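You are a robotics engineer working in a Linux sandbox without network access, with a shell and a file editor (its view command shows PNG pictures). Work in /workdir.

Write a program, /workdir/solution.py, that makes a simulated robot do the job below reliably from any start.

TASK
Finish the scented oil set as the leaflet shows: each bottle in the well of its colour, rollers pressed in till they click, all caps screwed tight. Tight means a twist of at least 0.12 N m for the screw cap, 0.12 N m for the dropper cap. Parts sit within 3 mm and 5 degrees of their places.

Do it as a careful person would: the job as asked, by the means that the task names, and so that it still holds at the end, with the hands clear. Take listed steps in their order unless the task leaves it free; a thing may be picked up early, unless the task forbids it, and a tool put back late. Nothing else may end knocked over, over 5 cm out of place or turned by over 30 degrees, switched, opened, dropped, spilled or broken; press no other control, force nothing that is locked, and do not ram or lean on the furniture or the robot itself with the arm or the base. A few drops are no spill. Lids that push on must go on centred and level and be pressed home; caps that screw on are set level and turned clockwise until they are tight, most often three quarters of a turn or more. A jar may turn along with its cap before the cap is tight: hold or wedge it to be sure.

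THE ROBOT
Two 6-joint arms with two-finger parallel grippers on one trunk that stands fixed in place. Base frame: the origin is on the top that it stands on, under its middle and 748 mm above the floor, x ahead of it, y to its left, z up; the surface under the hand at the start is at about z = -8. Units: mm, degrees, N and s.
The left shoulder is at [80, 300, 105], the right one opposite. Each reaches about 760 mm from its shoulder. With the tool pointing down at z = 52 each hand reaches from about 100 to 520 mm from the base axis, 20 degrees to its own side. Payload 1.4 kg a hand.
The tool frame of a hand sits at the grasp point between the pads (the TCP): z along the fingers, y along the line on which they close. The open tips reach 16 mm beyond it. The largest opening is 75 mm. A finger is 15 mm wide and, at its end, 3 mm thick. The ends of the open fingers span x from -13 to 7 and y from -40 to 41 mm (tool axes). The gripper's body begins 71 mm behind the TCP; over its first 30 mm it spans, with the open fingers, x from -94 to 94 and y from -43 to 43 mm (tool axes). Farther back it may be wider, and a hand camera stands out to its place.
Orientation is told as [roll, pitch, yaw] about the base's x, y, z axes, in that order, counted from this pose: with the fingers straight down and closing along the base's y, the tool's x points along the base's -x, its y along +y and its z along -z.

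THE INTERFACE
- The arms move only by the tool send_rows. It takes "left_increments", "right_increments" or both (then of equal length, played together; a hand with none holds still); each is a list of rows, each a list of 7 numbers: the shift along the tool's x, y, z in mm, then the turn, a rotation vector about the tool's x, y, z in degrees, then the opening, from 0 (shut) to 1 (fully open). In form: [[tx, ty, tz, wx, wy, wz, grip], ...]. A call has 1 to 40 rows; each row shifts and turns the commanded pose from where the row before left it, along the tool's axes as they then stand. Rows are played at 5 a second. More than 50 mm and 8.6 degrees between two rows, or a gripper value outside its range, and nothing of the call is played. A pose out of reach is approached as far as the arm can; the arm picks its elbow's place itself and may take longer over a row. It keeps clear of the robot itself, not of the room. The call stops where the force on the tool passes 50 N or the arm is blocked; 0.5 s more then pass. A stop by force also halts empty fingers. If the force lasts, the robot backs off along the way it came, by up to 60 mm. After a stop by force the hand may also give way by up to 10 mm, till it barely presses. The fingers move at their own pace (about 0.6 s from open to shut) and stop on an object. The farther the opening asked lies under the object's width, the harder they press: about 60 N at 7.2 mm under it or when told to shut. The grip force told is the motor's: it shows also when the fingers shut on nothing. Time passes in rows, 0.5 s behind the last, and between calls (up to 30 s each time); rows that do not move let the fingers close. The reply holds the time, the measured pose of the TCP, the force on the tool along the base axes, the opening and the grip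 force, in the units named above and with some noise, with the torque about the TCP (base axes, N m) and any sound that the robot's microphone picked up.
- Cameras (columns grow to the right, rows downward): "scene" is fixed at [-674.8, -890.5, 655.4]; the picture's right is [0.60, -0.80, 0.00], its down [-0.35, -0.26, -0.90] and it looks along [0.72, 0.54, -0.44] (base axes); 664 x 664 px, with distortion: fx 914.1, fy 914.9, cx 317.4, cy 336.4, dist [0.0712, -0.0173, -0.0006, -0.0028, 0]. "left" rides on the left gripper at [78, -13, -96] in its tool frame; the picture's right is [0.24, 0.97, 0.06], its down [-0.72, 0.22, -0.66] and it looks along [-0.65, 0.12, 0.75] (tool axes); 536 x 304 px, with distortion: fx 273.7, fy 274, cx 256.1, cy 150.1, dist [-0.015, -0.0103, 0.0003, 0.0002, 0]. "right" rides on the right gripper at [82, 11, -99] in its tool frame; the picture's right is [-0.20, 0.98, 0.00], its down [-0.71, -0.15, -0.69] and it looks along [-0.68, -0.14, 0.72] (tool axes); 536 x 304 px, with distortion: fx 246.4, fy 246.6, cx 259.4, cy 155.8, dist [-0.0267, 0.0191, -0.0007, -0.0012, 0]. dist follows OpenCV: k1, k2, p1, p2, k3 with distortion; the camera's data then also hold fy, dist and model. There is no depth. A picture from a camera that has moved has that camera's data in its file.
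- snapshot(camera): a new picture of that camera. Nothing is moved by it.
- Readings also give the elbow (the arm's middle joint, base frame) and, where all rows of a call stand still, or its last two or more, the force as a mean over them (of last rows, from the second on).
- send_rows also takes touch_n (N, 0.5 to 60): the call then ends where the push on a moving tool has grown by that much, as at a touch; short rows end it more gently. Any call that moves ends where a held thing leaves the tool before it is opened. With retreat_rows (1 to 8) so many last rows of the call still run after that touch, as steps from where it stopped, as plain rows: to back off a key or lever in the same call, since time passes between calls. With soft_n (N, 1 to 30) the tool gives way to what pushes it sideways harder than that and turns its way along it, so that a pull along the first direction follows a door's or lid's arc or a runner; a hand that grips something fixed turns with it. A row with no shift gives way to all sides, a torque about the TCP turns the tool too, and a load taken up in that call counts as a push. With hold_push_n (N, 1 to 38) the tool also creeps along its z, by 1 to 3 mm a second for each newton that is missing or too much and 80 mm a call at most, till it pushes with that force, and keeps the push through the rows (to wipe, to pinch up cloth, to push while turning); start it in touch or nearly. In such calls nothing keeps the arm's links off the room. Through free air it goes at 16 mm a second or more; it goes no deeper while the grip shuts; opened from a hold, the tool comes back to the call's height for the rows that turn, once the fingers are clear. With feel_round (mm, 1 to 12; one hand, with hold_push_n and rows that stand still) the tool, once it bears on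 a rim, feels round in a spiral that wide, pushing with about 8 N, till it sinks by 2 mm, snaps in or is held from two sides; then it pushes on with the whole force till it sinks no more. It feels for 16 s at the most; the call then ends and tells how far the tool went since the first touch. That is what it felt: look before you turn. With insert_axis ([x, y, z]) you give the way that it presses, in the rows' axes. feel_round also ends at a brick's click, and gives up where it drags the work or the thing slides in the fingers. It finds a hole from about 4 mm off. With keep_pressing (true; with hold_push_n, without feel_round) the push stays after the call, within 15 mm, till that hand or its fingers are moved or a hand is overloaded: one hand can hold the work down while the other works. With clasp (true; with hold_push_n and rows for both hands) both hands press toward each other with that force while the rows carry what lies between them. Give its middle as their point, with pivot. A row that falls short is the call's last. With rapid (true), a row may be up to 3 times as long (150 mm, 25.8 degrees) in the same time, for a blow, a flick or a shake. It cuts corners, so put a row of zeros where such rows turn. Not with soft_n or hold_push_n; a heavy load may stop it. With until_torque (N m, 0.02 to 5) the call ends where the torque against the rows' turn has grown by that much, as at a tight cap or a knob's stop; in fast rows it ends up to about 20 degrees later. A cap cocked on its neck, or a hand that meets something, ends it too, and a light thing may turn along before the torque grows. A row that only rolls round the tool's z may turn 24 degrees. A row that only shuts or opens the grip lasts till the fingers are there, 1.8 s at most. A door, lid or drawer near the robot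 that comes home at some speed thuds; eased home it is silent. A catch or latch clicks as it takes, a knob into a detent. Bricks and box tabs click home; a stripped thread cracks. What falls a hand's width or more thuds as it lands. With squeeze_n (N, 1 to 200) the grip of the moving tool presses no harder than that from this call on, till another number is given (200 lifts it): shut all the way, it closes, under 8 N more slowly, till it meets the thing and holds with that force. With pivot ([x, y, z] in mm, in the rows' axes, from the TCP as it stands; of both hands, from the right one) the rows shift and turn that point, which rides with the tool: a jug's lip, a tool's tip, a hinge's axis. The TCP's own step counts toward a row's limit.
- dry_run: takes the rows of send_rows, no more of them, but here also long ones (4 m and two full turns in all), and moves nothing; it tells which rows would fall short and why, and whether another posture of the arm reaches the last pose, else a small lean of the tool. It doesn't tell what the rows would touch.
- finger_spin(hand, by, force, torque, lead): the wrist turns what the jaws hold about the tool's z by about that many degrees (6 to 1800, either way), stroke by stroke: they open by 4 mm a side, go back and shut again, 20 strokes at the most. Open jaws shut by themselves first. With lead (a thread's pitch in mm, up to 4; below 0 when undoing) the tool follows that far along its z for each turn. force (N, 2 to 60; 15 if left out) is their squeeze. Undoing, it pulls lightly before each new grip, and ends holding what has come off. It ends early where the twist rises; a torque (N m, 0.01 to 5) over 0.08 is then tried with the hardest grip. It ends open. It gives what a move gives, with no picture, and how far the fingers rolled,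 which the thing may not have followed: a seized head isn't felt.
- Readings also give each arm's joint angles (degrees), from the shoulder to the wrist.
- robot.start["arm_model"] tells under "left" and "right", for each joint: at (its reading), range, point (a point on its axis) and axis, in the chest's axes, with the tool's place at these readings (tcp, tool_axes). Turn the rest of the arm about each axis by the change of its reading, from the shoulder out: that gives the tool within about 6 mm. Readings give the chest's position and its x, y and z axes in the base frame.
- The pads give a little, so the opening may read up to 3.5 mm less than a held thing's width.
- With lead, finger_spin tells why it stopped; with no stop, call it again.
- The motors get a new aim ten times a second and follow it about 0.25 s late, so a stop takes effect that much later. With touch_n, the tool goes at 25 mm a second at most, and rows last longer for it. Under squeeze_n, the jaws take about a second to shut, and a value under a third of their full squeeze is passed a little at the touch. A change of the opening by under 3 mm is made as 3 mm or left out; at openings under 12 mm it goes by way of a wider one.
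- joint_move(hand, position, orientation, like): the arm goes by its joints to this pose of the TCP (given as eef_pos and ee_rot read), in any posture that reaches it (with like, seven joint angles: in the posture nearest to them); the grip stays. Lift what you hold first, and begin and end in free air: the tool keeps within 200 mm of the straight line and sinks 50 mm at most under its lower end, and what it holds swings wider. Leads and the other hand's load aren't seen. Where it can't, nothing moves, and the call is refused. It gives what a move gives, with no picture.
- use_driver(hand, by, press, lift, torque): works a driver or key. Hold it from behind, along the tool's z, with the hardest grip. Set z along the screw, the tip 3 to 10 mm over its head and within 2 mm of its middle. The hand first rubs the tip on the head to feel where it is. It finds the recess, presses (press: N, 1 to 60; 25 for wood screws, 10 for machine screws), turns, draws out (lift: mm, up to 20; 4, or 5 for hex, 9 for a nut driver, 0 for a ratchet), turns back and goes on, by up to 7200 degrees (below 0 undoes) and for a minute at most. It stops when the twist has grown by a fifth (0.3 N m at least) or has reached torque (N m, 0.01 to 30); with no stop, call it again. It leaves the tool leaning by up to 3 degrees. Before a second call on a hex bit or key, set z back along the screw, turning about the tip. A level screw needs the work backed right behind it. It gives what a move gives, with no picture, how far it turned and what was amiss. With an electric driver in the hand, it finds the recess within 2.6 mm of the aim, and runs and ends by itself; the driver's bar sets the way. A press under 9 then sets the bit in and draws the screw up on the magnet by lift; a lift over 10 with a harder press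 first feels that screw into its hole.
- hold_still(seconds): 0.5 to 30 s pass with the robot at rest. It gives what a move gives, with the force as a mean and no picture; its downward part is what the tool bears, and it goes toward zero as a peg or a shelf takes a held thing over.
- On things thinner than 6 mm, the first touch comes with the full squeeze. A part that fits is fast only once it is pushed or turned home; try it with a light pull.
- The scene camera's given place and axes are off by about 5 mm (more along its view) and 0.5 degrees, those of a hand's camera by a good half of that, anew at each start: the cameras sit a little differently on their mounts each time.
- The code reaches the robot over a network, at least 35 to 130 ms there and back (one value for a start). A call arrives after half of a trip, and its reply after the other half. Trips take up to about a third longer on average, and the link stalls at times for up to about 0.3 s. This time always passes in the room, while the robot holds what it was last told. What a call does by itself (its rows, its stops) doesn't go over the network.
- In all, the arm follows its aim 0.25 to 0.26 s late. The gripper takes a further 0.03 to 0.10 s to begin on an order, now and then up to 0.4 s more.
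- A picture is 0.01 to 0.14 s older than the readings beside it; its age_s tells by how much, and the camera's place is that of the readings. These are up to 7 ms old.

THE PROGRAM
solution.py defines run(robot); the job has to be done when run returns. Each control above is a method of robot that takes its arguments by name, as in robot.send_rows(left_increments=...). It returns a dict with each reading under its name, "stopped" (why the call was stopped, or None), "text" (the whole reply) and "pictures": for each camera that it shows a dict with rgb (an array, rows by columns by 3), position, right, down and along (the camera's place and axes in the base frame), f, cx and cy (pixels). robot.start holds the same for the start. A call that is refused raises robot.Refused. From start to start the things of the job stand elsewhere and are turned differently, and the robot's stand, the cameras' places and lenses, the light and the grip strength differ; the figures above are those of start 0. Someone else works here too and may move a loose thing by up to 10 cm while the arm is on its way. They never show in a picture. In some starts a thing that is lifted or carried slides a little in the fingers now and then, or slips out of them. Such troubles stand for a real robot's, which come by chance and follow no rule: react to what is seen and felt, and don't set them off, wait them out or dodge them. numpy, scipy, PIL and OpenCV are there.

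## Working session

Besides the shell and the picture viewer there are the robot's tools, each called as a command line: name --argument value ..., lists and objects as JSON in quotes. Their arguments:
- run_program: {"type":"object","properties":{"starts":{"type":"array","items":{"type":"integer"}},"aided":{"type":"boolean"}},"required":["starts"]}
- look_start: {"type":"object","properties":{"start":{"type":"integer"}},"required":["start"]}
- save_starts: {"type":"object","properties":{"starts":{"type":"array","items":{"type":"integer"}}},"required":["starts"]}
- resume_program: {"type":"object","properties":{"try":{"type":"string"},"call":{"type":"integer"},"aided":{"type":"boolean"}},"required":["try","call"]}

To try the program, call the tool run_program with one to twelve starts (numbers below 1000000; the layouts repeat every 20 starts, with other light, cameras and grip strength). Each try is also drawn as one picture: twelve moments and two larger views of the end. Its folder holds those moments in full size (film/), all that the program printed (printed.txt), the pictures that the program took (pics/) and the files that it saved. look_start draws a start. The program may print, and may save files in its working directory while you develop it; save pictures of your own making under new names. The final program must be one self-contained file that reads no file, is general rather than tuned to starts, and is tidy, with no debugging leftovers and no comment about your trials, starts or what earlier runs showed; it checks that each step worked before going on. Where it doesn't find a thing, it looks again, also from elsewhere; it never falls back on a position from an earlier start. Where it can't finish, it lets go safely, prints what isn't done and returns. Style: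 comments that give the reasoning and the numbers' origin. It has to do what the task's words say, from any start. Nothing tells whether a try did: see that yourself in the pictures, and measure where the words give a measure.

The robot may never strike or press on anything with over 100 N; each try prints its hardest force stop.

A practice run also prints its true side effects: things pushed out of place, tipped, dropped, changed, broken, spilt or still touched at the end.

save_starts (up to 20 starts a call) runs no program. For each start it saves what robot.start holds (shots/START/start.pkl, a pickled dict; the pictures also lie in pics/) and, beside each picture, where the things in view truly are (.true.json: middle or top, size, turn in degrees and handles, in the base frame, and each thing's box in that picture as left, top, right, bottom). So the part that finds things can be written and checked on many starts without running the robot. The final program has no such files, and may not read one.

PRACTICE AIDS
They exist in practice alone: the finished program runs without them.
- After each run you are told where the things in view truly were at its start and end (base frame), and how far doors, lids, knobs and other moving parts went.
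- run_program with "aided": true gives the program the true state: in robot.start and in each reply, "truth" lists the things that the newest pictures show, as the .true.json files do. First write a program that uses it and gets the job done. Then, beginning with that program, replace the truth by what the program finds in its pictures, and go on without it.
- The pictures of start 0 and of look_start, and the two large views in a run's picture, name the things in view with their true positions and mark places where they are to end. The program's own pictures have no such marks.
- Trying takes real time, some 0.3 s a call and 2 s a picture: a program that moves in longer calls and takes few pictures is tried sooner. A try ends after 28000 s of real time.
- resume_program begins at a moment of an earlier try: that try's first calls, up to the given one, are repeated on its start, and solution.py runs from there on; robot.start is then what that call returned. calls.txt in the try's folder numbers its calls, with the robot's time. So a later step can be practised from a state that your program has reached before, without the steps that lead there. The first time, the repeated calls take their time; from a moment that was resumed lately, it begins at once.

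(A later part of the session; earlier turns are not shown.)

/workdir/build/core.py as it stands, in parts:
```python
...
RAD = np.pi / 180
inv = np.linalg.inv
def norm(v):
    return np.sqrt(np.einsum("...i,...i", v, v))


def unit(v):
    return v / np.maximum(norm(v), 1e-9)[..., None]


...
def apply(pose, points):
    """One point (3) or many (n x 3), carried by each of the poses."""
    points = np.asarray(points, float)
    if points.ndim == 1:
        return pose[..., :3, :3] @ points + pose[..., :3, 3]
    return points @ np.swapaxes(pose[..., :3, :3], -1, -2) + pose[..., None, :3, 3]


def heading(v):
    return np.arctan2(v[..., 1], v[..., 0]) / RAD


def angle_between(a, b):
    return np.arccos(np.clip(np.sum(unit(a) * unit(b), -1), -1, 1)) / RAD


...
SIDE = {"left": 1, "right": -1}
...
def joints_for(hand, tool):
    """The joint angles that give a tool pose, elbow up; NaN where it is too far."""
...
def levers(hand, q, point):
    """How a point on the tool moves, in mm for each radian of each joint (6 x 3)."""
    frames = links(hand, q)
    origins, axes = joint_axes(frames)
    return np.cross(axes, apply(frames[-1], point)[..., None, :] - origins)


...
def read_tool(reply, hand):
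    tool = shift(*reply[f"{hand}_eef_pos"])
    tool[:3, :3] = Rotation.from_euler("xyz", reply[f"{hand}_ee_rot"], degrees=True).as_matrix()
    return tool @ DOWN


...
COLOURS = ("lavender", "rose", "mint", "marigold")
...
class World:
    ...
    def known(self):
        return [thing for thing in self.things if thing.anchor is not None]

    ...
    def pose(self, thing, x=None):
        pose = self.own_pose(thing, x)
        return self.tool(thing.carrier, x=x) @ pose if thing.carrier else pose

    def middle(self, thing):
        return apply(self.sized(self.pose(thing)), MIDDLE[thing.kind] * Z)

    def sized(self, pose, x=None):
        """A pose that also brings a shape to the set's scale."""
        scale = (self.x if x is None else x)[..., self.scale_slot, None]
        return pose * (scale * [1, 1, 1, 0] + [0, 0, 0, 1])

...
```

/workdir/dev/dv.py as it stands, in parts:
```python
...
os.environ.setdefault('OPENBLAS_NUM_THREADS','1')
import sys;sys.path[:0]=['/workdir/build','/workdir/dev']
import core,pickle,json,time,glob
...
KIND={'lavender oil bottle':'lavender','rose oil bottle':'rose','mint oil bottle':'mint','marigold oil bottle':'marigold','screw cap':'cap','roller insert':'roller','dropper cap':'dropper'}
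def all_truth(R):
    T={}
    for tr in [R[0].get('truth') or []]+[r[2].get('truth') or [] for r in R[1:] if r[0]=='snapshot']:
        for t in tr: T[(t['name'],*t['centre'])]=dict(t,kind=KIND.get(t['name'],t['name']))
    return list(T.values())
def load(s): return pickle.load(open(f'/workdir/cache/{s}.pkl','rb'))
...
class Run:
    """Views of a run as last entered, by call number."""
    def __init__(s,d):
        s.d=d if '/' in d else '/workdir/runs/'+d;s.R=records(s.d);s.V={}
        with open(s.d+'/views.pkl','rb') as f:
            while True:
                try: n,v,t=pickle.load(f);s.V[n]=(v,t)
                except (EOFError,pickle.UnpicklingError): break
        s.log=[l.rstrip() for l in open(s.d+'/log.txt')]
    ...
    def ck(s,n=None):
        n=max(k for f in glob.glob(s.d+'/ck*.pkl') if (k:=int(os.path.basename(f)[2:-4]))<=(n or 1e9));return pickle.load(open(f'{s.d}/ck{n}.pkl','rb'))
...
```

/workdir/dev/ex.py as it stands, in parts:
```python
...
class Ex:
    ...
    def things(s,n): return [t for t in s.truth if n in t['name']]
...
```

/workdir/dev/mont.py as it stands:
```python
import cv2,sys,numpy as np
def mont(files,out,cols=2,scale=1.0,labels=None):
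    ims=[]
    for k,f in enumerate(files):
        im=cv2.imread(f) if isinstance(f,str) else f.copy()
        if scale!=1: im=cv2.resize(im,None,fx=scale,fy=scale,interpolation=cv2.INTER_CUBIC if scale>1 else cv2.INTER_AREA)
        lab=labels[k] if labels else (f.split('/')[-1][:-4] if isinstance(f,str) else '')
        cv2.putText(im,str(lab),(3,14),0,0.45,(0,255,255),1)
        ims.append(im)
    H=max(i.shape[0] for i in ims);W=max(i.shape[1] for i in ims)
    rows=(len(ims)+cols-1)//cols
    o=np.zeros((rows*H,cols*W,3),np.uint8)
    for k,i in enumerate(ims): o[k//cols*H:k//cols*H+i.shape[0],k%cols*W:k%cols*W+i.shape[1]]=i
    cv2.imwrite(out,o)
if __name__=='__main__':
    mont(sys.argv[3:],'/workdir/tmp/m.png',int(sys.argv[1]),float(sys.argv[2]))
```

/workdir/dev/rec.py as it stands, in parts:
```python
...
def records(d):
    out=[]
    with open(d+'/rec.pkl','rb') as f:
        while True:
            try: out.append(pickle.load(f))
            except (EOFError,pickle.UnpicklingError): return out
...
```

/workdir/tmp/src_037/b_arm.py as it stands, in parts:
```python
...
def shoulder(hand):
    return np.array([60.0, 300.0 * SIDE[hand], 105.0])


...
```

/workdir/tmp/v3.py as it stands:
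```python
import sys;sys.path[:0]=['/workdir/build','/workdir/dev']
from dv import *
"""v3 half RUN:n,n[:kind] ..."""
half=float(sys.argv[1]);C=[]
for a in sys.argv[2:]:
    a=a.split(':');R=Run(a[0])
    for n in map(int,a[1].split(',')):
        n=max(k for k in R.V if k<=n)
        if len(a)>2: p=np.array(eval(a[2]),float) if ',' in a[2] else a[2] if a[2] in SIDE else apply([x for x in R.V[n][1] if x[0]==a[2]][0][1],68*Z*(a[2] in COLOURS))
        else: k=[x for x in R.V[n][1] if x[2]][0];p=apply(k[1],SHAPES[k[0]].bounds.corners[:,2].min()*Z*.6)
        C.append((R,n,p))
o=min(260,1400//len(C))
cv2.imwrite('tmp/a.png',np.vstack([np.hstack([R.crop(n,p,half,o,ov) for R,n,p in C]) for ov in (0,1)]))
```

```bash
cd /workdir && dev/lg2 037_start52 645 880 "" 130 | grep -v " tap " | cut -c1-110 | head -110; dev/lg2 037_start52 645 880 " tap " 130 | awk '{printf "%s ", $0; if(NR%4==0) print ""}' | sed 's/[0-9]* tap//g' | head -17
```

```text
646 plan roller [80. -25. 8.] 9.24 left lean -72 slack 11 w 16 4.14 5.26 2 rose
649 track left roller [.28 .29 .97] 143 1 [.01 .59 -2.03 2.55 0. -0.]
651 track left roller [.27 .28 .97] 138 1 [-0. 1.39 .03 -2.56 -0. 0.]
656 track left roller [.28 .29 .94] 142 5 [.03 -.13 .39 .9 0. -0.]
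660 gripped 15.4 15.67
669 inhand .24 .24 [1.5 -0. -0.]
669 track left roller [.36 .37 .96] 97 9 [1.97 -.53 -1.16 .03 .99 .01]
669 track right roller [.41 .42 .96] 72 13 [-2.33 -.16 -.61 -0. -.62 .02]
669 track right roller [.47 .49 .93] 26 2 [-.15 .03 -.08 -.01 .4 -0.]
669 track right roller [.33 .33 .96] 84 17 [.06 -.13 .19 .03 -.05 -.04]
671 deliver [('rose', 5), ('mint', 5)]
676 track right rose [.4 .5 .66] 157 1 [-.08 -.02 -0. .04 -0. .75]
676 track left rose [.2 .24 .67] 60 0 [0. -0. 0. -0. 0. -0.]
676 inhand .19 .2 [-3.75 6. -3.]
676 track right roller [.17 .18 .96] 57 0 [0. -0. 0. -0. -0. 0.]
676 track left roller [.31 .38 .66] 97 3 [-.04 .15 .02 .17 -.21 0.]
680 track right rose [.4 .49 .68] 151 5 [-.09 -.05 -0. .03 -.03 -0.]
680 REJECT 214.47
680 track right roller [.23 .28 .7] 60 0 [0. -0. 0. -0. -0. 0.]
681 lower 9.94 9.93 [-.14 -.28 .36 -.66 .05] 
682 lower 8.74 8.53 [.27 -.04 .59 -.8 .07] 
683 lower 7.54 8.51 [-.15 .11 .59 -.61 .28] 
684 lower 6.34 8.19 [-.83 1.06 .67 .32 1.04] 
685 lower 6.34 8.05 [-.71 1.06 .75 .2 1.02] 
686 lower 6.34 8.1 [-.6 1.15 .72 .2 .94] 
687 lower 6.34 7.89 [-.79 1.06 .74 .1 .93] 
688 lower 6.34 7.77 [-.75 1.31 .88 -.05 1.] 
689 lower 6.34 8.24 [-.45 1.25 .77 -.01 .91] 
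690 lower 6.34 8.1 [-.58 .36 .27 .15 .88] 
691 lower 5.14 7.91 [-1.46 -.97 .17 .26 .9] 
692 lower 5.14 8.06 [-1.26 .87 .68 .76 1.28] 
693 lower 5.14 7.72 [-.88 1.36 1.75 -.01 1.09] 
694 lower 5.14 8.28 [.18 .96 .5 .6 .17] 
695 lower 5.14 7.82 [-1.85 .23 .34 1.57 .65] 
696 lower 5.14 7.87 [-.69 -.29 1.16 .42 -.22] 
697 lower 3.94 7.56 [-1.58 .87 .59 .84 .47] 
698 lower 3.94 7.73 [-1.62 1.27 .79 .93 .54] 
699 lower 3.94 7.64 [-1.68 1.22 .79 .94 .63] 
700 lower 3.94 7.64 [-1.68 1.22 .79 .94 .63] 
701 lower 3.94 7.64 [-1.68 1.22 .79 .94 .63] 
702 lower 3.94 7.64 [-1.68 1.22 .79 .94 .63] 
703 lower 3.94 7.64 [-1.68 1.22 .79 .94 .63] 
704 lower 3.94 7.75 [-1.55 1.22 .49 1.22 .78] 
705 lower 3.94 7.88 [-1.59 1.78 1.36 .88 .58] 
706 lower 3.94 7.89 [-1.65 2.13 .98 1.18 .92] 
707 lower 3.94 7.56 [-1.22 2.42 1.28 .92 .68] 
708 lower 3.94 7.47 [-1.03 3.36 1.36 .78 .95] 
709 lower 3.94 7.42 [-1.32 1.75 .58 .82 .76] 
710 lower 3.94 7.47 [-1.46 .48 .79 .38 .48] 
711 lower 2.74 7.89 [-1.62 1.78 .71 1.22 1.23] 
733 SETBACK the roller doesn't go in
745 inhand .27 .27 [-1.5 0. -0.]
745 track left roller [.34 .37 .84] 96 4 [-.27 .41 .26 -.13 -1.42 0.]
745 track right roller [.33 .33 .95] 71 1 [.44 .01 .14 .17 -.49 -0.]
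745 track right roller [.37 .39 .93] 90 8 [.15 .19 .18 -.11 .27 .03]
745 track right roller [.36 .36 .96] 49 0 [-.03 0. .01 .06 -.12 .01]
747 deliver [('rose', 5), ('mint', 5)]
752 track right rose [.39 .46 .72] 155 1 [.01 -.04 0. .05 .03 -.11]
752 track left rose [.21 .25 .67] 60 0 [0. 0. 0. 0. 0. -0.]
752 inhand .23 .24 [-1.5 2.25 -3.]
752 track right roller [.17 .18 .83] 59 0 [0. -0. 0. -0. -0. 0.]
752 track left roller [.29 .33 .74] 99 0 [.01 .04 -.02 -.07 -.1 -0.]
754 track right rose [.4 .48 .69] 149 0 [-.02 -.02 0. .04 .02 -.05]
754 track right roller [.29 .3 .96] 56 1 [.07 -.05 -.03 -.04 .1 -.01]
755 lower 9.87 1.3 [.08 -.29 .35 -.53 .04] 
756 lower 8.67 9.59 [-.41 .42 .79 -.02 .41] 
757 lower 7.47 9.08 [-.76 .84 .84 .02 .71] 
758 lower 7.47 8.72 [-.39 1.15 1.03 -.22 .57] 
759 lower 7.47 9.16 [-.98 .39 .56 .19 .76] 
760 lower 7.47 8.87 [-.66 .18 .95 -.12 .47] 
761 lower 7.47 8.89 [-.76 -.49 .29 .02 .56] 
762 lower 7.47 9.03 [-1.06 1.04 .66 .42 1.04] 
763 lower 7.47 8.74 [-.57 1.25 .93 -.12 .77] 
764 lower 7.47 8.72 [-.58 1.14 .93 -.12 .77] 
765 lower 7.47 8.59 [-.36 1.02 .92 -.13 .76] 
766 lower 7.47 8.59 [-.36 1.02 .92 -.13 .76] 
767 lower 7.47 8.59 [-.36 1.02 .92 -.13 .76] 
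768 lower 7.47 8.59 [-.36 1.02 .92 -.13 .76] 
769 lower 7.47 8.59 [-.36 1.02 .92 -.13 .76] 
770 lower 6.27 8.56 [-.45 1.15 .94 -.15 .77] 
771 lower 6.27 8.56 [-.45 1.15 .94 -.15 .77] 
772 lower 6.27 8.59 [-.74 1.1 1. -.07 .78] 
773 lower 6.27 8.66 [-1.15 1.03 1.28 -.01 .91] 
774 lower 6.27 8.28 [-1.26 1.02 .76 .33 1.2] 
775 lower 6.27 8.37 [-1.15 .7 .83 .31 1.09] 
776 lower 5.07 8.4 [-1.27 .71 1.27 .16 .95] 
777 lower 5.07 8.69 [-1.55 1.11 .54 1.11 .42] 
778 lower 5.07 8.88 [-1.73 .74 .57 1.1 .4] 
779 lower 5.07 8.88 [-1.73 .74 .57 1.1 .4] 
780 lower 5.07 8.3 [-2.1 2.7 .98 1.46 1.27] 
781 lower 5.07 8.31 [-.93 .63 .71 .41 .12] 
782 lower 3.87 7.96 [-2.16 2.04 .83 1.19 .97] 
804 SETBACK the roller doesn't go in
816 inhand .28 .28 [-.75 -0. 3.]
816 track left roller [.35 .38 .87] 98 0 [-.05 .02 -.1 -.35 -.53 -0.]
816 track right roller [.27 .29 .9] 32 7 [-1.77 -.19 -.46 .13 -.02 0.]
816 track right roller [.37 .38 .95] 88 42 [1.5 .34 .56 -.28 .84 .04]
816 track right roller [.32 .32 .96] 47 4 [-.12 .08 .05 .14 -.43 .03]
818 deliver [('rose', 5), ('mint', 5)]
823 track right mint [.36 .53 .45] 165 1 [.02 .21 0. -.03 .02 .11]
823 track left mint [.3 .38 .62] 71 42 [-.94 -.17 .07 .13 -.31 .19]
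823 inhand .32 .32 [0. 0. -0.]
823 track right roller [.55 .56 .96] 34 3 [-.13 .02 0. -.08 -.12 .01]
823 track left roller [.32 .37 .74] 98 1 [.01 -0. -.05 .06 -.04 -0.]
825 track right mint [.36 .52 .47] 160 1 [.03 .1 -0. .03 .02 .05]
825 track right roller [.42 .43 .96] 33 0 [-.07 -.01 -.03 0. .04 .01]
826 lower 9.88 11.02 [.18 .21 .12 -.05 .33] 
827 lower 8.68 9.59 [-.85 -.45 -.05 .31 .57] 
828 lower 8.68 8.47 [-.95 -.13 .37 -.39 .44] 
829 lower 8.68 9.17 [.12 .11 .17 -.18 .46] 
 [0. 0.] 7.99 [1.35 -1.68]  [-.33 .3] 8.13 [1.14 -2.69]  [.06 -.63] 8.06 [1.05 -2.23]  [.47 .62] 7.6 [2.34 -.66] 
 [-.89 -.16] 7.87 [.18 -1.62]  [.85 -.54] 7.52 [2.39 -.78]  [-.29 1.06] 7.28 [.76 -2.17]  [-.55 -1.06] 7.6 [.45 -2.14] 
 [1.2 .44] 7.46 [2.12 .28]  [-1.25 .52] 7.92 [.61 -.92]  [.6 -1.29] 7.84 [2. .31]  [.45 1.42] 7.58 [.99 -.5] 
 [-1.35 -.78] 7.7 [-.04 -1.9]  [1.58 -.35] 7.6 [2.31 -1.4]  [-.97 1.38] 7.49 [.12 -1.82]  [-.23 -1.73] 7.91 [1.3 .35] 
 [1.38 1.16] 7.71 [2.43 -.05]  [-1.85 .08] 7.65 [-.37 -1.97]  [1.35 -1.35] 7.43 [2.15 .32]  [-.09 1.96] 7.27 [.42 -1.63] 
 [-1.29 -1.54] 7.98 [-.43 -2.21]  [2.04 .27] 6.94 [2.6 1.57]  [0. 0.] 7.98 [.83 -1.83]  [-.33 .3] 8.24 [.89 -1.79] 
 [.06 -.63] 8.37 [.99 -1.61]  [.47 .62] 7.58 [1.27 -1.52]  [-.89 -.16] 8.11 [.68 -3.19]  [.85 -.54] 7.7 [1.85 -1.02] 
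 [-.29 1.06] 7.9 [1.1 -3.03]  [-.55 -1.06] 8.3 [1.35 -1.89]  [1.2 .44] 7.62 [1.67 -1.91]  [-1.25 .52] 8.28 [-.5 -2.86] 
 [.6 -1.29] 8.17 [1.95 -.68]  [.45 1.42] 7.67 [1.42 -2.22]  [-1.35 -.78] 8.52 [.77 -3.2]  [1.58 -.35] 7.83 [2.59 -1.74] 
 [-.97 1.38] 7.91 [.54 -3.08]  [-.23 -1.73] 8.07 [2.3 -1.73]  [1.38 1.16] 7.91 [2.83 -2.39]  [-1.85 .08] 8.09 [.2 -3.36] 
 [1.35 -1.35] 7.95 [3.46 -.49]  [-.09 1.96] 7.54 [2.39 -2.83]  [-1.29 -1.54] 8.47 [1.38 -2.93]  [2.04 .27] 7.84 [3.11 -1.62] 
 [0. 0.] 7.14 [1.79 .94]  [-.33 .3] 7.32 [1.08 -.49]  [.06 -.63] 6.86 [.8 -.95]  [.47 .62] 6.76 [2.3 -.67] 
 [-.89 -.16] 6.98 [.3 -.87]  [.85 -.54] 7.12 [3.13 .38]  [-.29 1.06] 7.15 [1.78 -.97]  [-.55 -1.06] 6.36 [.48 -1.45] 
 [1.2 .44] 6.83 [3.18 -.86]  [-1.25 .52] 5.68 [-.62 -1.47]  [.6 -1.29] 7.35 [2.83 -.81]  [.45 1.42] 6.51 [1.13 -2.14] 
 [-1.35 -.78] 5.77 [-.72 -2.02]  [1.58 -.35] 7.12 [3.36 -.12]  [-.97 1.38] 6.48 [-.08 -.88]  [-.23 -1.73] 7.12 [1.49 -.36] 
 [1.38 1.16] 6.69 [2.88 -.39]  [-1.85 .08] 6.44 [-.73 -1.53]  [1.35 -1.35] 6.92 [3.7 -.93]  [-.09 1.96] 7.08 [.88 -1.65] 
 [-1.29 -1.54] 6.0 [-.67 -2.04]  [2.04 .27] 7.04 [3.3 .78] 
```

```bash
cd /workdir && cat > tmp/qe.py <<'E'
import sys;sys.path[:0]=['/workdir/build','/workdir/dev']
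from dv import *
rows=[]
for d in sorted(glob.glob('/workdir/runs/'+sys.argv[1]+'_start*')):
    try: R=Run(d)
    except Exception: continue
    L=[l.split() for l in R.log];i=0
    while i<len(L):
        if len(L[i])>1 and L[i][1]=='lower' and L[i-1][1]=='settle':
            n0=int(L[i][0]);j=i;taps=0
            while j<len(L) and L[j][1] not in('down','SETBACK'): taps+=L[j][1]=='tap';j+=1
            n=max(k for k in R.V if k<=n0);th=R.V[n][1];held=[t for t in th if t[2]]
            if j<len(L) and held and held[0][0] in sys.argv[2].split(',') and held[0][1][2,3]>50:
                k,P,c=held[0];host=min([t for t in th if t[0] in COLOURS],key=lambda t:norm(t[1][:2,3]-P[:2,3]))
                T=R.R[n][2].get('truth') or []
                tb=[t for t in T if KIND.get(t['name'])==host[0]]
                tr=[t for t in T if KIND.get(t['name'])==k and tb and norm(np.subtract(t['centre'],tb[0]['centre'])[:2])<15]
                if tr:
                    bel=apply(P,(2.4 if k=='roller' else 15)*Z)-apply(host[1],34*Z);e=np.subtract(tr[0]['centre'],tb[0]['centre'])-bel
                    tool=R.V[n][0]['hands'][2 if c=='left' else 5][1];out=unit(tool[:3,2]*[1,1,0])
                    rows.append((d[-11:].replace('_start','/'),n,c,round(angle_between(tool[:3,2],-Z)),taps,L[j][1],e@out,e@np.cross(Z,out),e[2],{a:b for a,b in tr[0].items() if a in('tilt','turn')}))
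            i=j
        i+=1
E=np.array([r[6:9] for r in rows if r[4]==0 and r[5]=='down']);print(len(E),E.mean(0),E.std(0))
for r in rows:
    if r[4] or r[5]!='down': print(*r[:6],np.array(r[6:9]),r[9])
print(collections.Counter((r[3]//10*10,r[4]==0) for r in rows))
E
python3 tmp/qe.py '03[0-7]' roller; python3 tmp/qe.py '03[0-7]' cap
```

```text
70 [-0.1  -0.01 -0.07] [0.8  0.81 0.96]
030/22 494 right 71 1 down [-0.72  1.47  0.71] {'tilt': 1}
030/30 403 right 62 22 SETBACK [ 0.54 -0.07  0.19] {'tilt': 2}
033/21 417 right 64 22 SETBACK [-2.16 -1.38  0.84] {'tilt': 0}
033/21 613 left 72 22 SETBACK [-1.8  -0.99  0.42] {'tilt': 0}
035/21 442 right 59 17 down [-2.8  -1.9   1.25] {'tilt': 0}
036/32 663 left 65 22 SETBACK [ 1.85  4.07 -1.71] {'tilt': 2}
036/32 723 left 65 13 down [ 1.15  4.69 -1.67] {'tilt': 2}
036/32 818 left 72 10 down [ 5.07  8.01 -2.37] {'tilt': 1}
036/32 974 left 62 22 SETBACK [ 1.21  0.88 -0.69] {'tilt': 1}
036/32 1151 left 52 0 SETBACK [-2.89  1.94  5.74] {'tilt': 1}
036/37 565 right 65 2 down [-2.15 -0.78 -1.13] {'tilt': 1}
037/43 554 left 48 22 SETBACK [ 3.33 -0.37 -9.73] {'tilt': 24}
037/43 650 left 21 0 SETBACK [ -8.06  -1.2  -20.43] {'tilt': 2}
037/46 770 left 71 1 down [-0.3   0.11  0.73] {'tilt': 0}
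037/47 530 right 69 22 SETBACK [ 0.58 -1.39  0.42] {'tilt': 3}
037/49 753 right 66 1 down [-0.41 -0.11  0.01] {'tilt': 3}
037/52 680 left 73 22 SETBACK [ 4.64  7.78 -2.22] {'tilt': 2}
037/52 754 left 71 22 SETBACK [ 2.89  5.43 -3.14] {'tilt': 2}
037/52 825 left 71 22 SETBACK [-1.5   3.09 -0.17] {'tilt': 2}
Counter({(60, True): 25, (70, True): 21, (50, True): 21, (60, False): 8, (70, False): 7, (40, True): 2, (10, True): 2, (50, False): 1, (40, False): 1, (20, True): 1})
59 [-0.01 -0.04 -0.1 ] [0.76 0.61 0.93]
030/22 1076 left 49 22 SETBACK [  0.48   0.1  -24.06] {'tilt': 1}
030/22 1130 left 53 22 SETBACK [  1.28   0.36 -25.7 ] {'tilt': 2}
030/28 665 right 55 22 SETBACK [-1.47 -1.33 -0.68] {'tilt': 177}
030/28 712 right 55 22 SETBACK [ 0.17 -1.11 -0.47] {'tilt': 176}
030/28 760 right 55 22 SETBACK [-0.23 -0.94 -1.31] {'tilt': 177}
030/28 1033 right 72 1 down [-0.17  0.32  0.32] {'tilt': 1}
030/31 1321 left 56 1 down [-0.09  1.01  1.17] {'tilt': 1}
033/27 1074 right 57 3 down [-0.18 -0.95  0.05] {'tilt': 1}
033/33 894 right 63 4 down [ 0.92 -0.14  1.4 ] {'tilt': 0}
033/34 771 right 72 1 down [-0.08  0.23  1.58] {'tilt': 0}
035/35 1078 right 70 8 down [ 0.29  0.28 -0.21] {'tilt': 2}
036/32 1737 left 51 1 down [ 0.59 -0.82  0.26] {'tilt': 4}
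037/49 1014 left 60 6 down [-0.36 -0.27 -0.93] {'tilt': 4}
Counter({(50, True): 25, (60, True): 17, (70, True): 10, (50, False): 7, (40, True): 7, (70, False): 3, (60, False): 2, (40, False): 1})
```

```bash
cd /workdir && grep -E "^(66[4-9]|67[0-9]|680|75[0-4]|82[1-5]) " runs/037_start52/log.txt | grep -E "finger|REJECT|settle" | cut -c1-90 | sed 's/  */ /g' | head -50; python3 tmp/v3.py 40 037_start52:675,676,680,751,754,825 2>&1 | tail -3
```

```text
664 finger 0.0 0 [-8.47 -0.4 0.14]
664 finger 0.59 89 [ 0.44 -2.15 -1.19]
666 finger 0.0 0 [-7.46 3.38 2.23]
666 finger 0.55 85 [ 0.27 1.74 -0.38]
668 finger 0.47 30 [ 0.01 -3.87 -1.02]
668 finger 0.65 86 [-1.38 -0.37 1.4 ]
669 finger 0.49 31 [ 2.07 3.94 -1.2 ]
669 finger 0.69 84 [0. 0. 0.]
669 finger 0.0 0 [-7.46 3.38 2.22]
669 finger 0.56 85 [ 0.47 1.28 -0.38]
669 finger 0.0 0 [-8.47 -0.4 0.14]
669 finger 0.57 90 [ 0.09 -2.48 -1.35]
676 finger 0.41 56 [-0.62 1.43 5.64]
676 finger 0.4 113 [ 5.7 -3.47 0.7 ]
679 settle 3 [-0.51 0.13 0.01 0.11 -0.07 0.23]
680 finger 0.44 57 [ 5.9 -3.65 0.29]
680 finger 0.65 113 [ 5.91 -3.86 -0.81]
680 REJECT 214.47
680 settle 0 [-0.66 0.04 -0.02 0.14 -0.09 0.23]
752 finger 0.41 51 [-0.61 0.8 2.34]
752 finger 0.49 113 [ 5.9 -3.65 0.33]
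753 settle 1 [ 0.18 0.51 0.72 0.25 -0.16 0.3 ]
754 finger 0.44 52 [1.98 0.1 7.52]
754 finger 0.69 113 [ 5.35 -3.47 -0.62]
754 settle 0 [-0.51 0.2 0.05 0.17 -0.08 0.29]
823 finger 0.0 0 [-3.06 4.93 -6.19]
823 finger 0.56 96 [ 0.85 -3.42 -0.24]
824 settle 1 [ 0.67 -0.46 0.06 -0.03 -0.31 0.12]
825 finger 0.0 0 [-3.08 4.91 -6.2 ]
825 finger 0.57 96 [ 0.31 -1.5 -0.38]
825 settle 0 [ 0.69 -0.07 0.04 -0.03 -0.3 0.2 ]
```

View /workdir/tmp/a.png

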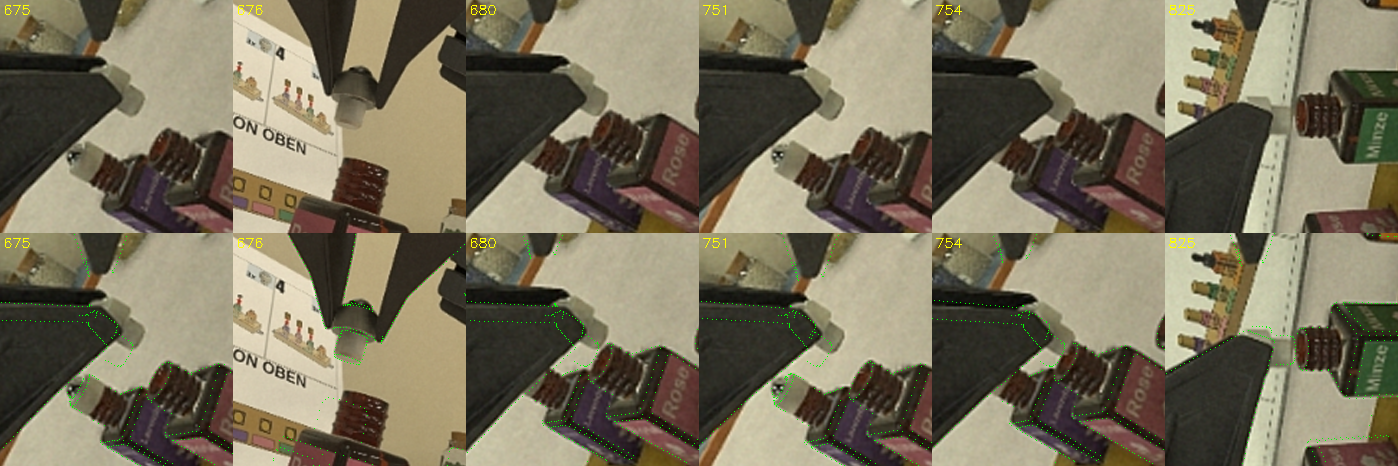

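```bash
cd /workdir && cat > tmp/qk.py <<'E'
import sys;sys.path[:0]=['/workdir/build','/workdir/dev']
from dv import *
for d in sys.argv[1:]:
    R=Run(d);cks=sorted(int(os.path.basename(f)[2:-4]) for f in glob.glob(R.d+'/ck*.pkl'))
    print(d,cks)
    for n in [cks[0],cks[len(cks)//2],cks[-1]]:
        w=R.ck(n).world
        for h in SIDE: print(n,h[0],*[k+str(w.x[w.slots[h][k]]*(100 if k=='gain' else 1)) for k in('base','zero','sag','mount')])
    rack=w.things[0];print('rack',w.pose(rack)[:3,3],heading(w.pose(rack)[:3,0]),w.scale)
    T=collections.Counter((t['name'],*t['centre']) for r in R.R[1:] if r[0]=='snapshot' for t in r[2].get('truth') or [] if 'oil' in t['name'])
    print([k for k,v in T.items() if v>40],[(t.kind,w.middle(t).round()) for t in w.known() if t.kind in COLOURS])
E
python3 tmp/qk.py 037_start52 036_start32 037_start47 | sed 's/  */ /g;s/\b0\././g;s/\[ /[/g'; grep -c REJECT runs/03[67]_*/log.txt | tr '\n' ' ' | sed 's/runs.//g;s/.log.txt//g'
```

```text
037_start52 [290, 349, 396, 404, 448, 456, 502, 510, 551, 559, 615, 644, 737, 808, 864, 890, 944, 974, 993, 1023, 1052, 1082]
290 l base[-7.84 .9 7. .29 -.19 -.19] zero[-2.11 -.53 .09 -5.35 1.59 2. ] sag[. .05 .03 .36 .88 .82] mount[1.17 1.55 .76 -.09 -.17 -.04]
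290 r base[6.75 .28 -1.7 .47 -.66 -.18] zero[-2.06 .33 -.15 5.52 1.44 .28] sag[. .04 -. .38 .13 .82] mount[-.84 -1.09 4.04 -.33 -.07 .08]
644 l base[-7.79 .78 5.86 .29 -.18 -.19] zero[-2.09 -.52 -.24 -5.13 1.61 2.23] sag[. .04 .07 .3 .84 .82] mount[.89 1.47 .74 -.15 -.07 -.15]
644 r base[8.29 -.2 .48 .49 -.74 -.17] zero[-1.87 .49 .42 4.97 1.41 .43] sag[. .03 -.01 .45 .28 .82] mount[-.94 -1.11 4.11 -.32 -.02 .09]
1082 l base[-7.28 .69 4.81 .32 -.08 -.19] zero[-2.05 -.75 -.08 -5. 1.66 2.3 ] sag[. .04 .05 .29 .77 .82] mount[.92 1.52 .58 -.22 -.09 -.16]
1082 r base[8.59 -.14 .08 .53 -.81 -.18] zero[-1.81 .69 .1 5.03 1.44 .47] sag[. .02 .01 .5 .42 .82] mount[-1.04 -1.3 4.21 -.42 .03 .07]
rack [289.82 286.68 . ] -.00996418170078624 1.061114517683526
[('lavender oil bottle', 429.0, 569.0, 31.0), ('rose oil bottle', 366.0, 604.0, 31.0), ('mint oil bottle', 428.0, 250.0, 31.0), ('marigold oil bottle', 331.0, 444.0, 33.0), ('marigold oil bottle', 291.0, 203.0, 40.0), ('mint oil bottle', 288.0, 266.0, 38.0), ('lavender oil bottle', 282.0, 395.0, 38.0), ('rose oil bottle', 285.0, 331.0, 38.0)] [('lavender', array([298., 383., 38.])), ('rose', array([298., 318., 38.])), ('mint', array([299., 255., 39.])), ('marigold', array([299., 191., 39.]))]
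036_start32 [331, 376, 425, 464, 472, 514, 522, 566, 574, 609, 617, 706, 752, 784, 857, 873, 936, 1008, 1038, 1072, 1109, 1166, 1200, 1232, 1285, 1395, 1437, 1490, 1600, 1628, 1644, 1696, 1753, 1863, 1907, 1989, 2100]
331 l base[-6.13 .98 6.24 .25 -.03 -.17] zero[-1.75 -.67 -.39 -4.91 1.49 2.16] sag[. .06 .02 .47 1.14 .82] mount[2.97 1.92 1.03 .22 .2 -.07]
331 r base[9.08 -.38 -4.56 .37 -.88 -.2 ] zero[-1.94 .76 -1.2 6.23 1.43 .27] sag[. .04 -.03 .3 .1 .82] mount[.72 -2.35 -7.45 .07 .16 -.09]
1038 l base[-4.72 1.02 4.72 .27 -. -.17] zero[-1.75 -.96 -.02 -4.82 1.53 2.46] sag[. .05 .02 .29 1.09 .82] mount[2.57 1.78 .69 .02 .35 -.29]
1038 r base[11.72 .26 -1.2 .36 -.92 -.21] zero[-1.67 .88 -.11 5.43 1.53 .33] sag[. .01 -.04 .31 -.09 .82] mount[.73 -2.73 -7.09 -.05 .14 -.11]
2100 l base[-4.58 1.22 4.56 .28 . -.16] zero[-1.78 -1. .23 -4.85 1.52 2.29] sag[. .05 -.01 .31 .97 .82] mount[2.74 1.97 .62 .04 .29 -.19]
2100 r base[12.7 .8 -1.25 .27 -.95 -.24] zero[-1.6 .71 .25 5.35 1.53 .43] sag[. .01 -.05 .27 -.02 .82] mount[.49 -2.67 -7.14 -.04 .25 -.12]
rack [292.33 288.87 . ] .3549224438940587 1.0584305919750785
[('lavender oil bottle', 429.0, 569.0, 31.0), ('rose oil bottle', 366.0, 604.0, 31.0), ('mint oil bottle', 428.0, 250.0, 31.0), ('marigold oil bottle', 331.0, 444.0, 33.0), ('marigold oil bottle', 291.0, 203.0, 40.0), ('mint oil bottle', 288.0, 267.0, 38.0), ('rose oil bottle', 285.0, 330.0, 38.0), ('lavender oil bottle', 282.0, 394.0, 38.0), ('lavender oil bottle', 281.0, 394.0, 38.0)] [('lavender', array([301., 384., 38.])), ('rose', array([301., 320., 38.])), ('mint', array([301., 256., 38.])), ('marigold', array([302., 194., 39.]))]
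037_start47 [192, 231, 239, 276, 284, 323, 331, 362, 407, 415, 465, 499, 568, 598, 632, 642, 824]
192 l base[4.35 5.26 4.68 .06 -.79 .13] zero[1.45 .25 -.08 3.61 2.72 -6.57] sag[. .05 .01 .31 .95 .82] mount[.74 .24 -4.24 -.29 .36 .04]
192 r base[-4.44 -4.99 9.08 -.01 -1.02 .14] zero[1.6 .22 .06 -2.91 1.44 1.98] sag[. .05 .04 .4 .84 .82] mount[-.07 -2.31 .7 .01 -.01 -.11]
407 l base[4.58 5.29 4.94 .12 -.68 .14] zero[1.47 .26 .13 3.55 2.7 -6.19] sag[. .04 -. .33 .78 .82] mount[.18 .39 -4.37 -.31 .53 -.25]
407 r base[-4.52 -4.73 10.17 -.08 -.91 .14] zero[1.59 .22 .2 -3.1 1.44 1.99] sag[. .05 .05 .43 .77 .82] mount[-.12 -2.37 .64 -.03 .02 -.11]
824 l base[4.74 5.4 3.99 .16 -.68 .14] zero[1.44 .27 -.06 3.77 2.69 -6.2 ] sag[. .04 . .28 .71 .82] mount[.21 .38 -4.28 -.34 .51 -.27]
824 r base[-4.34 -3.48 10.1 -.07 -.84 .13] zero[1.57 .09 .37 -3.15 1.52 1.94] sag[. .04 .06 .37 .59 .82] mount[-.01 -2.34 .35 -.09 -.03 -.1 ]
rack [276.19 155.78 . ] 11.618469001194027 .9409482504218828
[('rose oil bottle', 234.0, 368.0, 24.0), ('mint oil bottle', 372.0, 203.0, 24.0), ('lavender oil bottle', 201.0, 226.0, 24.0), ('marigold oil bottle', 77.0, 425.0, 25.0), ('rose oil bottle', 287.0, 186.0, 29.0), ('lavender oil bottle', 276.0, 242.0, 29.0), ('marigold oil bottle', 307.0, 74.0, 31.0), ('mint oil bottle', 296.0, 130.0, 29.0)] [('lavender', array([267., 241., 34.])), ('rose', array([279., 186., 34.])), ('mint', array([289., 130., 34.])), ('marigold', array([302., 74., 34.]))]
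036_start22:0 036_start26:0 036_start32:6 036_start37:0 037_start40:1 037_start41:0 037_start43:0 037_start46:0 037_start47:0 037_start49:0 037_start52:2 037_start58:0 
```

```bash
cd /workdir && sed -n 1,72p src/b_arm.py; cat > tmp/qk2.py <<'E'
import sys;sys.path[:0]=['/workdir/build','/workdir/dev']
from dv import *
seen=set()
for d in sorted(glob.glob('/workdir/runs/03[0-7]_start*'),key=lambda d:int(d.split('start')[1])%20):
    if os.path.exists(d+'/from.txt') or not glob.glob(d+'/ck*'): continue
    cks=sorted(int(os.path.basename(f)[2:-4]) for f in glob.glob(d+'/ck*.pkl'))
    w=pickle.load(open(f'{d}/ck{cks[0]}.pkl','rb')).world;R=records(d)
    T=all_truth(R[:cks[0]]);A=[];B=[]
    for t in w.known():
        c=[x['centre'] for x in T if x['kind']==t.kind]
        if c and t.kind in('cap','roller',*COLOURS):
            p=apply(w.sized(w.pose(t)),{'cap':15,'roller':2.4,'marigold':36}.get(t.kind,34)*Z);q=min(c,key=lambda c:norm(c-p))
            if norm(q-p)<45: A.append(p);B.append(q)
    A=np.array(A)[:,:2]@[1,1j];B=np.array(B)[:,:2]@[1,1j];a=A-A.mean();k=np.vdot(a,B-B.mean())/np.vdot(a,a);r=k/abs(k)
    f=lambda p:(p-A.mean())*r+B.mean();o=[]
    for h in SIDE:
        s=shoulder(h)[:2]@[1,1j];x=w.x[w.slots[h]['base']];e=f(s+x[0]+1j*x[1])-s
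        o.append('%s %5.1f %5.1f yaw %5.2f'%(h[0],e.real,e.imag,w.x[w.slots[h]['zero']][0]+x[5]+np.angle(k,1)))
    print(d[-11:],'rot %5.2f sc %.3f rms %.1f'%(np.angle(k,1),abs(k),np.abs(f(A)-B).std()+np.abs(f(A)-B).mean()),*o,R[0]['chest position'],R[0]['chest axes'][0],R[0]['arm_model']['left']['joints'][0]['point'] if 'joints' in R[0]['arm_model']['left'] else '')
E
python3 tmp/qk2.py 2>&1 | tail -42 | sed 's/_start//'
```

```text
# ----------------------------------------------------------------------------------------
# The arms. Link lengths are those of robot.start["arm_model"]; both arms are described
# with the right arm's signs for the six joints that move.
# ----------------------------------------------------------------------------------------
SIDE = {"left": 1, "right": -1}
OTHER = {"left": "right", "right": "left"}
UPPER_ARM, FOREARM, WRIST_DROP, WRIST_TO_TCP = 264.0, (245.0, 60.0), 74.0, (-44.0, 0.0, -166.3)
JOINT_LOW = np.array([-145, -60, 20, -86.8, 8, -116.5])  # less the folded and stretched ends
JOINT_HIGH = np.array([145, 115, 165, 86.8, 172, 116.5])
DOWN = turn("y", 180)  # the tool's axes at roll = pitch = yaw = 0
STIFFNESS = np.array([80, 80, 80, 10, 10, 10]) * RAD  # N m a degree, measured by pressing
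FRICTION = np.array([0.17, 0.52, 0.47, 0.34, 0.32, 0.34])  # degrees that a joint trails its aim
FREE_FORCE = 10  # N: the most that friction alone makes of the force reading


def shoulder(hand):
    return np.array([60.0, 300.0 * SIDE[hand], 105.0])


def links(hand, q):
    """The frames of turret, upper arm, forearm, wrist, hand and tool."""
    q = np.moveaxis(np.asarray(q, float), -1, 0)
    steps = [shift(*shoulder(hand)) @ turn("z", q[0]),
             shift(20) @ turn("y", q[1]),
             shift(z=UPPER_ARM) @ turn("y", q[2] - 90),
             shift(FOREARM[0], 0, FOREARM[1]) @ turn("y", q[3] - 90),
             shift(z=-WRIST_DROP) @ turn("x", 90 - q[4]),
             turn("z", -q[5]) @ shift(*WRIST_TO_TCP) @ DOWN]
    return list(itertools.accumulate(steps, np.matmul))


def joints_for(hand, tool):
    """The joint angles that give a tool pose, elbow up; NaN where it is too far."""
    axes = tool[..., :3, :3] @ DOWN[:3, :3]
    wrist = tool[..., :3, 3] - axes @ WRIST_TO_TCP - shoulder(hand)
    swing = heading(wrist)
    axes = turn("z", -swing)[..., :3, :3] @ axes
    pitch = np.arctan2(axes[..., 0, 2], axes[..., 2, 2])
    lean = np.arcsin(np.clip(axes[..., 1, 2], -1, 1))
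    roll = np.arctan2(-axes[..., 1, 0], axes[..., 1, 1])
    out = norm(wrist[..., :2]) - 20 + WRIST_DROP * np.sin(pitch)
    up = wrist[..., 2] + WRIST_DROP * np.cos(pitch)
    forearm = np.hypot(*FOREARM)
    cosine = (out ** 2 + up ** 2 - UPPER_ARM ** 2 - forearm ** 2) / (2 * UPPER_ARM * forearm)
    bend = np.arccos(np.where(np.abs(cosine) < 1, cosine, np.nan))
    lift = np.arctan2(out, up) - np.arctan2(forearm * np.sin(bend), UPPER_ARM + forearm * cosine)
    elbow = bend + np.arctan2(FOREARM[1], FOREARM[0])
    angles = [swing * RAD, lift, elbow, pitch - lift - elbow + np.pi, lean + np.pi / 2, roll]
    return np.stack(angles, -1) / RAD


def joint_room(q):
    """Degrees left to the nearest joint limit."""
    return np.nan_to_num(np.minimum(q - JOINT_LOW, JOINT_HIGH - q).min(-1), nan=-99.0)


def joint_axes(frames):
    """A point on each joint's axis, and the axis."""
    along = (Z, Y, Y, Y, -X, Z)
    axes = np.stack([f[..., :3, :3] @ a for f, a in zip(frames, along)], -2)
    return np.stack([f[..., :3, 3] for f in frames[:5] + frames[4:5]], -2), axes


def levers(hand, q, point):
    """How a point on the tool moves, in mm for each radian of each joint (6 x 3)."""
    frames = links(hand, q)
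    origins, axes = joint_axes(frames)
    return np.cross(axes, apply(frames[-1], point)[..., None, :] - origins)


def weight_torques(hand, q):
    """Roughly what the arm's weight puts on each joint, in N m. Only the pattern counts:
03740 rot -0.63 sc 1.001 rms 0.9 l  16.7   1.3 yaw  0.05 r   7.5  -0.4 yaw -0.47 [0.1, 0.0, 104.9] [1.0, 0.0, 0.0] 
03741 rot -0.32 sc 0.999 rms 0.9 l   5.5   1.8 yaw  0.58 r  -0.7  -1.5 yaw -0.26 [-0.0, -0.1, 105.0] [1.0, 0.0, 0.0] 
03521 rot -0.45 sc 0.998 rms 2.0 l   5.7   2.9 yaw  0.38 r  -1.7  -0.7 yaw -0.34 [0.1, -0.1, 105.0] [1.0, 0.0, 0.0] 
03321 rot -0.38 sc 0.999 rms 1.3 l   5.6   3.0 yaw  0.43 r  -0.9  -0.7 yaw -0.23 [0.1, -0.1, 105.0] [1.0, 0.0, 0.0] 
03622 rot -1.54 sc 1.000 rms 1.2 l  21.3   0.8 yaw  0.38 r  -4.6   0.1 yaw -0.21 [0.0, 0.1, 105.0] [1.0, 0.0, 0.0] 
03022 rot -1.58 sc 1.000 rms 1.4 l  21.4   0.9 yaw  0.39 r  -4.3  -0.0 yaw -0.22 [0.0, 0.1, 105.0] [1.0, 0.0, 0.0] 
03743 rot -0.20 sc 1.000 rms 1.0 l   8.8   1.9 yaw -0.00 r   5.6  -0.1 yaw -0.19 [-0.1, -0.1, 104.9] [1.0, 0.0, 0.0] 
03024 rot  0.11 sc 1.001 rms 0.7 l   2.9  -1.9 yaw -0.25 r   5.7  -1.5 yaw  0.04 [-0.1, 0.1, 105.0] [1.0, 0.0, 0.0] 
03325 rot  1.00 sc 0.997 rms 1.4 l   0.9  -0.3 yaw  0.57 r  16.8   0.6 yaw -0.02 [-0.1, -0.1, 105.1] [1.0, 0.0, 0.0] 
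03626 rot  1.37 sc 1.000 rms 0.7 l -19.2   3.1 yaw  0.99 r  -1.7   2.7 yaw  0.34 [-0.0, 0.0, 104.9] [1.0, 0.0, 0.0] 
03746 rot  1.30 sc 0.998 rms 0.7 l -19.2   2.6 yaw  0.95 r  -1.7   2.7 yaw  0.31 [-0.0, 0.0, 105.2] [1.0, 0.0, 0.0] 
03426 rot  1.33 sc 1.000 rms 0.7 l -19.0   2.6 yaw  0.97 r  -1.1   2.8 yaw  0.34 [-0.0, 0.0, 104.9] [1.0, 0.0, 0.0] 
03327 rot -1.43 sc 0.998 rms 2.5 l  15.2  10.9 yaw  0.22 r  -5.2   2.4 yaw  0.33 [0.0, -0.2, 105.0] [1.0, 0.0, 0.0] 
03747 rot -1.43 sc 0.998 rms 2.4 l  16.1  10.8 yaw  0.15 r  -8.0   0.9 yaw  0.31 [0.2, 0.1, 104.8] [1.0, 0.0, 0.0] 
03028 rot  1.92 sc 1.000 rms 0.7 l -11.4   4.7 yaw  0.71 r  16.9  -0.3 yaw  0.57 [0.0, 0.2, 105.1] [1.0, 0.0, 0.0] 
03749 rot -0.72 sc 1.002 rms 0.9 l  13.8   2.4 yaw  0.27 r   2.4   0.4 yaw -0.34 [0.1, -0.1, 105.0] [1.0, 0.0, 0.0] 
03329 rot -0.72 sc 1.001 rms 1.0 l  13.4   1.8 yaw  0.30 r   2.6   0.3 yaw -0.33 [0.0, -0.1, 105.1] [1.0, 0.0, 0.0] 
03030 rot -0.11 sc 1.001 rms 0.5 l  -1.2  -2.1 yaw -0.35 r  -1.6   0.1 yaw -0.34 [-0.1, -0.0, 104.9] [1.0, 0.0, 0.0] 
03031 rot  0.92 sc 1.001 rms 0.7 l  -5.3   1.7 yaw  0.30 r   8.0   1.6 yaw  0.46 [-0.1, -0.0, 105.1] [1.0, 0.0, 0.0] 
03632 rot  2.57 sc 1.000 rms 1.9 l -21.7  -0.6 yaw  0.66 r  20.5  -0.7 yaw  0.43 [0.1, 0.0, 105.0] [1.0, 0.0, 0.0] 
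03752 rot  2.90 sc 1.002 rms 1.2 l -21.5   0.1 yaw  0.60 r  23.4   1.0 yaw  0.65 [-0.1, 0.2, 104.9] [1.0, 0.0, 0.0] 
03532 rot  2.32 sc 1.002 rms 1.5 l -21.5  -0.6 yaw  0.67 r  21.2  -0.4 yaw  0.69 [0.1, 0.0, 105.0] [1.0, 0.0, 0.0] 
03432 rot  2.45 sc 1.002 rms 2.1 l -20.4  -0.4 yaw  0.66 r  18.8  -0.3 yaw  0.51 [0.1, 0.0, 105.0] [1.0, 0.0, 0.0] 
03333 rot -0.65 sc 0.998 rms 1.0 l  16.4  -6.5 yaw -0.37 r   6.5  -1.9 yaw -0.04 [0.1, 0.2, 105.0] [1.0, 0.0, 0.0] 
03033 rot -0.64 sc 0.999 rms 0.8 l  16.3  -6.5 yaw -0.41 r   6.6  -2.0 yaw  0.09 [0.1, 0.2, 105.0] [1.0, 0.0, 0.0] 
03334 rot  0.25 sc 1.002 rms 2.4 l  -7.1   0.4 yaw -0.14 r  -3.6   1.7 yaw  0.06 [-0.1, -0.1, 104.9] [1.0, 0.0, 0.0] 
03535 rot -1.67 sc 0.999 rms 1.9 l  12.3  -2.6 yaw -0.58 r -12.6   0.7 yaw  0.13 [-0.1, 0.1, 105.0] [1.0, 0.0, 0.0] 
03637 rot  0.96 sc 1.000 rms 1.3 l   1.3  -3.9 yaw -0.64 r  16.2   3.4 yaw  0.60 [-0.0, -0.1, 105.1] [1.0, 0.0, 0.0] 
03537 rot  0.92 sc 1.001 rms 0.8 l   1.0  -4.3 yaw -0.68 r  16.2   3.9 yaw  0.58 [-0.0, -0.1, 105.1] [1.0, 0.0, 0.0] 
03758 rot -0.66 sc 1.001 rms 3.3 l   5.6   0.3 yaw  0.52 r  -8.0   5.2 yaw  0.67 [0.1, 0.1, 105.1] [1.0, 0.0, 0.0] 
03538 rot -0.67 sc 0.998 rms 3.2 l   5.4  -0.7 yaw  0.43 r -10.5   3.8 yaw  0.59 [-0.2, -0.2, 104.9] [1.0, 0.0, 0.0] 
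03539 rot -1.20 sc 0.999 rms 0.8 l  12.5   1.9 yaw  0.24 r  -4.8  -3.4 yaw -0.86 [-0.0, 0.1, 105.0] [1.0, 0.0, 0.0] 
```

```bash
cd /workdir && cat > tmp/qk3.py <<'E'
import sys;sys.path[:0]=['/workdir/build','/workdir/dev']
from dv import *
rows=[]
for d in sorted(glob.glob('/workdir/runs/0[23]?_start*'),key=lambda d:int(d.split('start')[1])%20):
    if os.path.exists(d+'/from.txt') or not glob.glob(d+'/ck*') or d<'/workdir/runs/030': continue
    cks=sorted(int(os.path.basename(f)[2:-4]) for f in glob.glob(d+'/ck*.pkl'))
    w=pickle.load(open(f'{d}/ck{cks[0]}.pkl','rb')).world;R=records(d)
    T=all_truth(R[:cks[0]]);A=[];B=[]
    for t in w.known():
        c=[x['centre'] for x in T if x['kind']==t.kind]
        if c and t.kind in('cap','roller',*COLOURS):
            p=apply(w.sized(w.pose(t)),{'cap':15,'roller':2.4,'marigold':36}.get(t.kind,34)*Z);q=min(c,key=lambda c:norm(c-p))
            if norm(q-p)<45: A.append(p);B.append(q)
    dz=np.median(np.subtract(B,A)[:,2])
    A=np.array(A)[:,:2]@[1,1j];B=np.array(B)[:,:2]@[1,1j];a=A-A.mean();k=np.vdot(a,B-B.mean())/np.vdot(a,a);r=k/abs(k)
    f=lambda p:(p-A.mean())*r+B.mean()
    w=pickle.load(open(f'{d}/ck{cks[-1]}.pkl','rb')).world
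    for h in SIDE:
        idx=np.concatenate([w.slots[h][n] for n in('base','zero','gain','sag','play','mount')]);free=w.first_doubt[idx]>0;i=idx[free]
        P=inv(w.cov[np.ix_(i,i)]);P0=1/w.first_doubt[i];wide=np.ones(len(i));wide[:12]=1/np.array([9,9,9,1,1,1,4,1,1,4,4,4])
        x=w.x[idx].copy();x[free]=w.usual[i]+np.linalg.solve(P+np.diag(P0*(wide-1)),P@(w.x[i]-w.usual[i]))
        s=shoulder(h)[:2]@[1,1j];e=f(s+x[0]+1j*x[1])-s;x[:2]=e.real,e.imag;x[6]+=np.angle(k,1)+x[5];x[5]=0;x[2]+=dz
        rows.append((int(d.split('start')[1]),h,x,dz,joints_for(h,read_tool(R[0],h))))
pickle.dump(rows,open('tmp/arms.pkl','wb'))
Xs=np.array([r[2] for r in rows]);print(len(Xs))
for n,k in zip(('base','zero','gain','sag','play','mount'),range(0,36,6)): print(n,Xs[:,k:k+6].mean(0)*(100 if n=='gain' else 1),Xs[:,k:k+6].std(0)*(100 if n=='gain' else 1))
print('dz',np.mean([r[3] for r in rows]),np.std([r[3] for r in rows]))
for cols in ([9,10,11],[6,7,8,9,10,11],[3,4,6,7,8,9,10,11]):
  M=np.c_[np.ones(len(Xs)),Xs[:,cols]]
  for j in range(3):
    c=np.linalg.lstsq(M,Xs[:,j],rcond=None)[0];print('xyz'[j],c,(Xs[:,j]-M@c).std().round(2))
print(-levers('left',rows[0][4],0*Z).T*RAD,np.std([r[4] for r in rows],0))
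E
python3 tmp/qk3.py 2>&1 | tail -42
```

```text
64
base [ 2.94  0.7  -1.55  0.08 -0.75  0.  ] [12.29  3.01  2.38  0.18  0.42  0.  ]
zero [ 0.18  0.14  0.18  0.09  0.55 -0.01] [0.45 0.47 0.42 2.96 1.44 2.28]
gain [-0.   -0.08 -0.25 -0.02  0.09 -0.01] [0.11 0.1  0.14 0.12 0.12 0.06]
sag [0.   0.04 0.02 0.4  0.65 0.82] [0.   0.01 0.03 0.08 0.2  0.  ]
play [0.13 0.03 0.01 0.03 0.03 0.04] [0.02 0.02 0.02 0.02 0.02 0.02]
mount [ 0.34  0.61 -1.49 -0.1   0.13 -0.02] [1.9  2.11 2.83 0.21 0.17 0.2 ]
dz -5.773073538158227 2.7591917177186396
x [ 2.68  4.08 -0.18 -0.02] 2.03
y [ 0.1  -0.02  1.08 -0.82] 1.31
z [-1.42 -0.71 -0.12 -0.03] 1.12
x [ 1.7  -0.38  1.49  4.19  4.12 -0.03 -0.04] 0.95
y [ 0.22 -5.32  0.16 -0.11 -0.07  2.62 -0.72] 0.81
z [-1.61 -1.98  0.06  1.22 -0.67  0.46  0.01] 0.92
x [ 0.72 -3.06 -1.81  0.85 -0.01  3.78  4.14 -0.15 -0.03] 0.82
y [ 0.54 -1.06  0.49 -4.82  0.58  0.05 -0.08  2.55 -0.71] 0.79
z [-0.2  -1.88  2.32 -1.01  2.04  1.91 -0.71  0.32  0.03] 0.77
[[-0.1  -0.16  4.02  4.19  0.03  0.  ]
 [-5.89  0.   -0.04 -0.04  2.9  -0.77]
 [ 0.    5.54  3.61 -0.79 -0.04  0.01]] [14.19  6.59  8.5   2.17  0.41 14.14]
```

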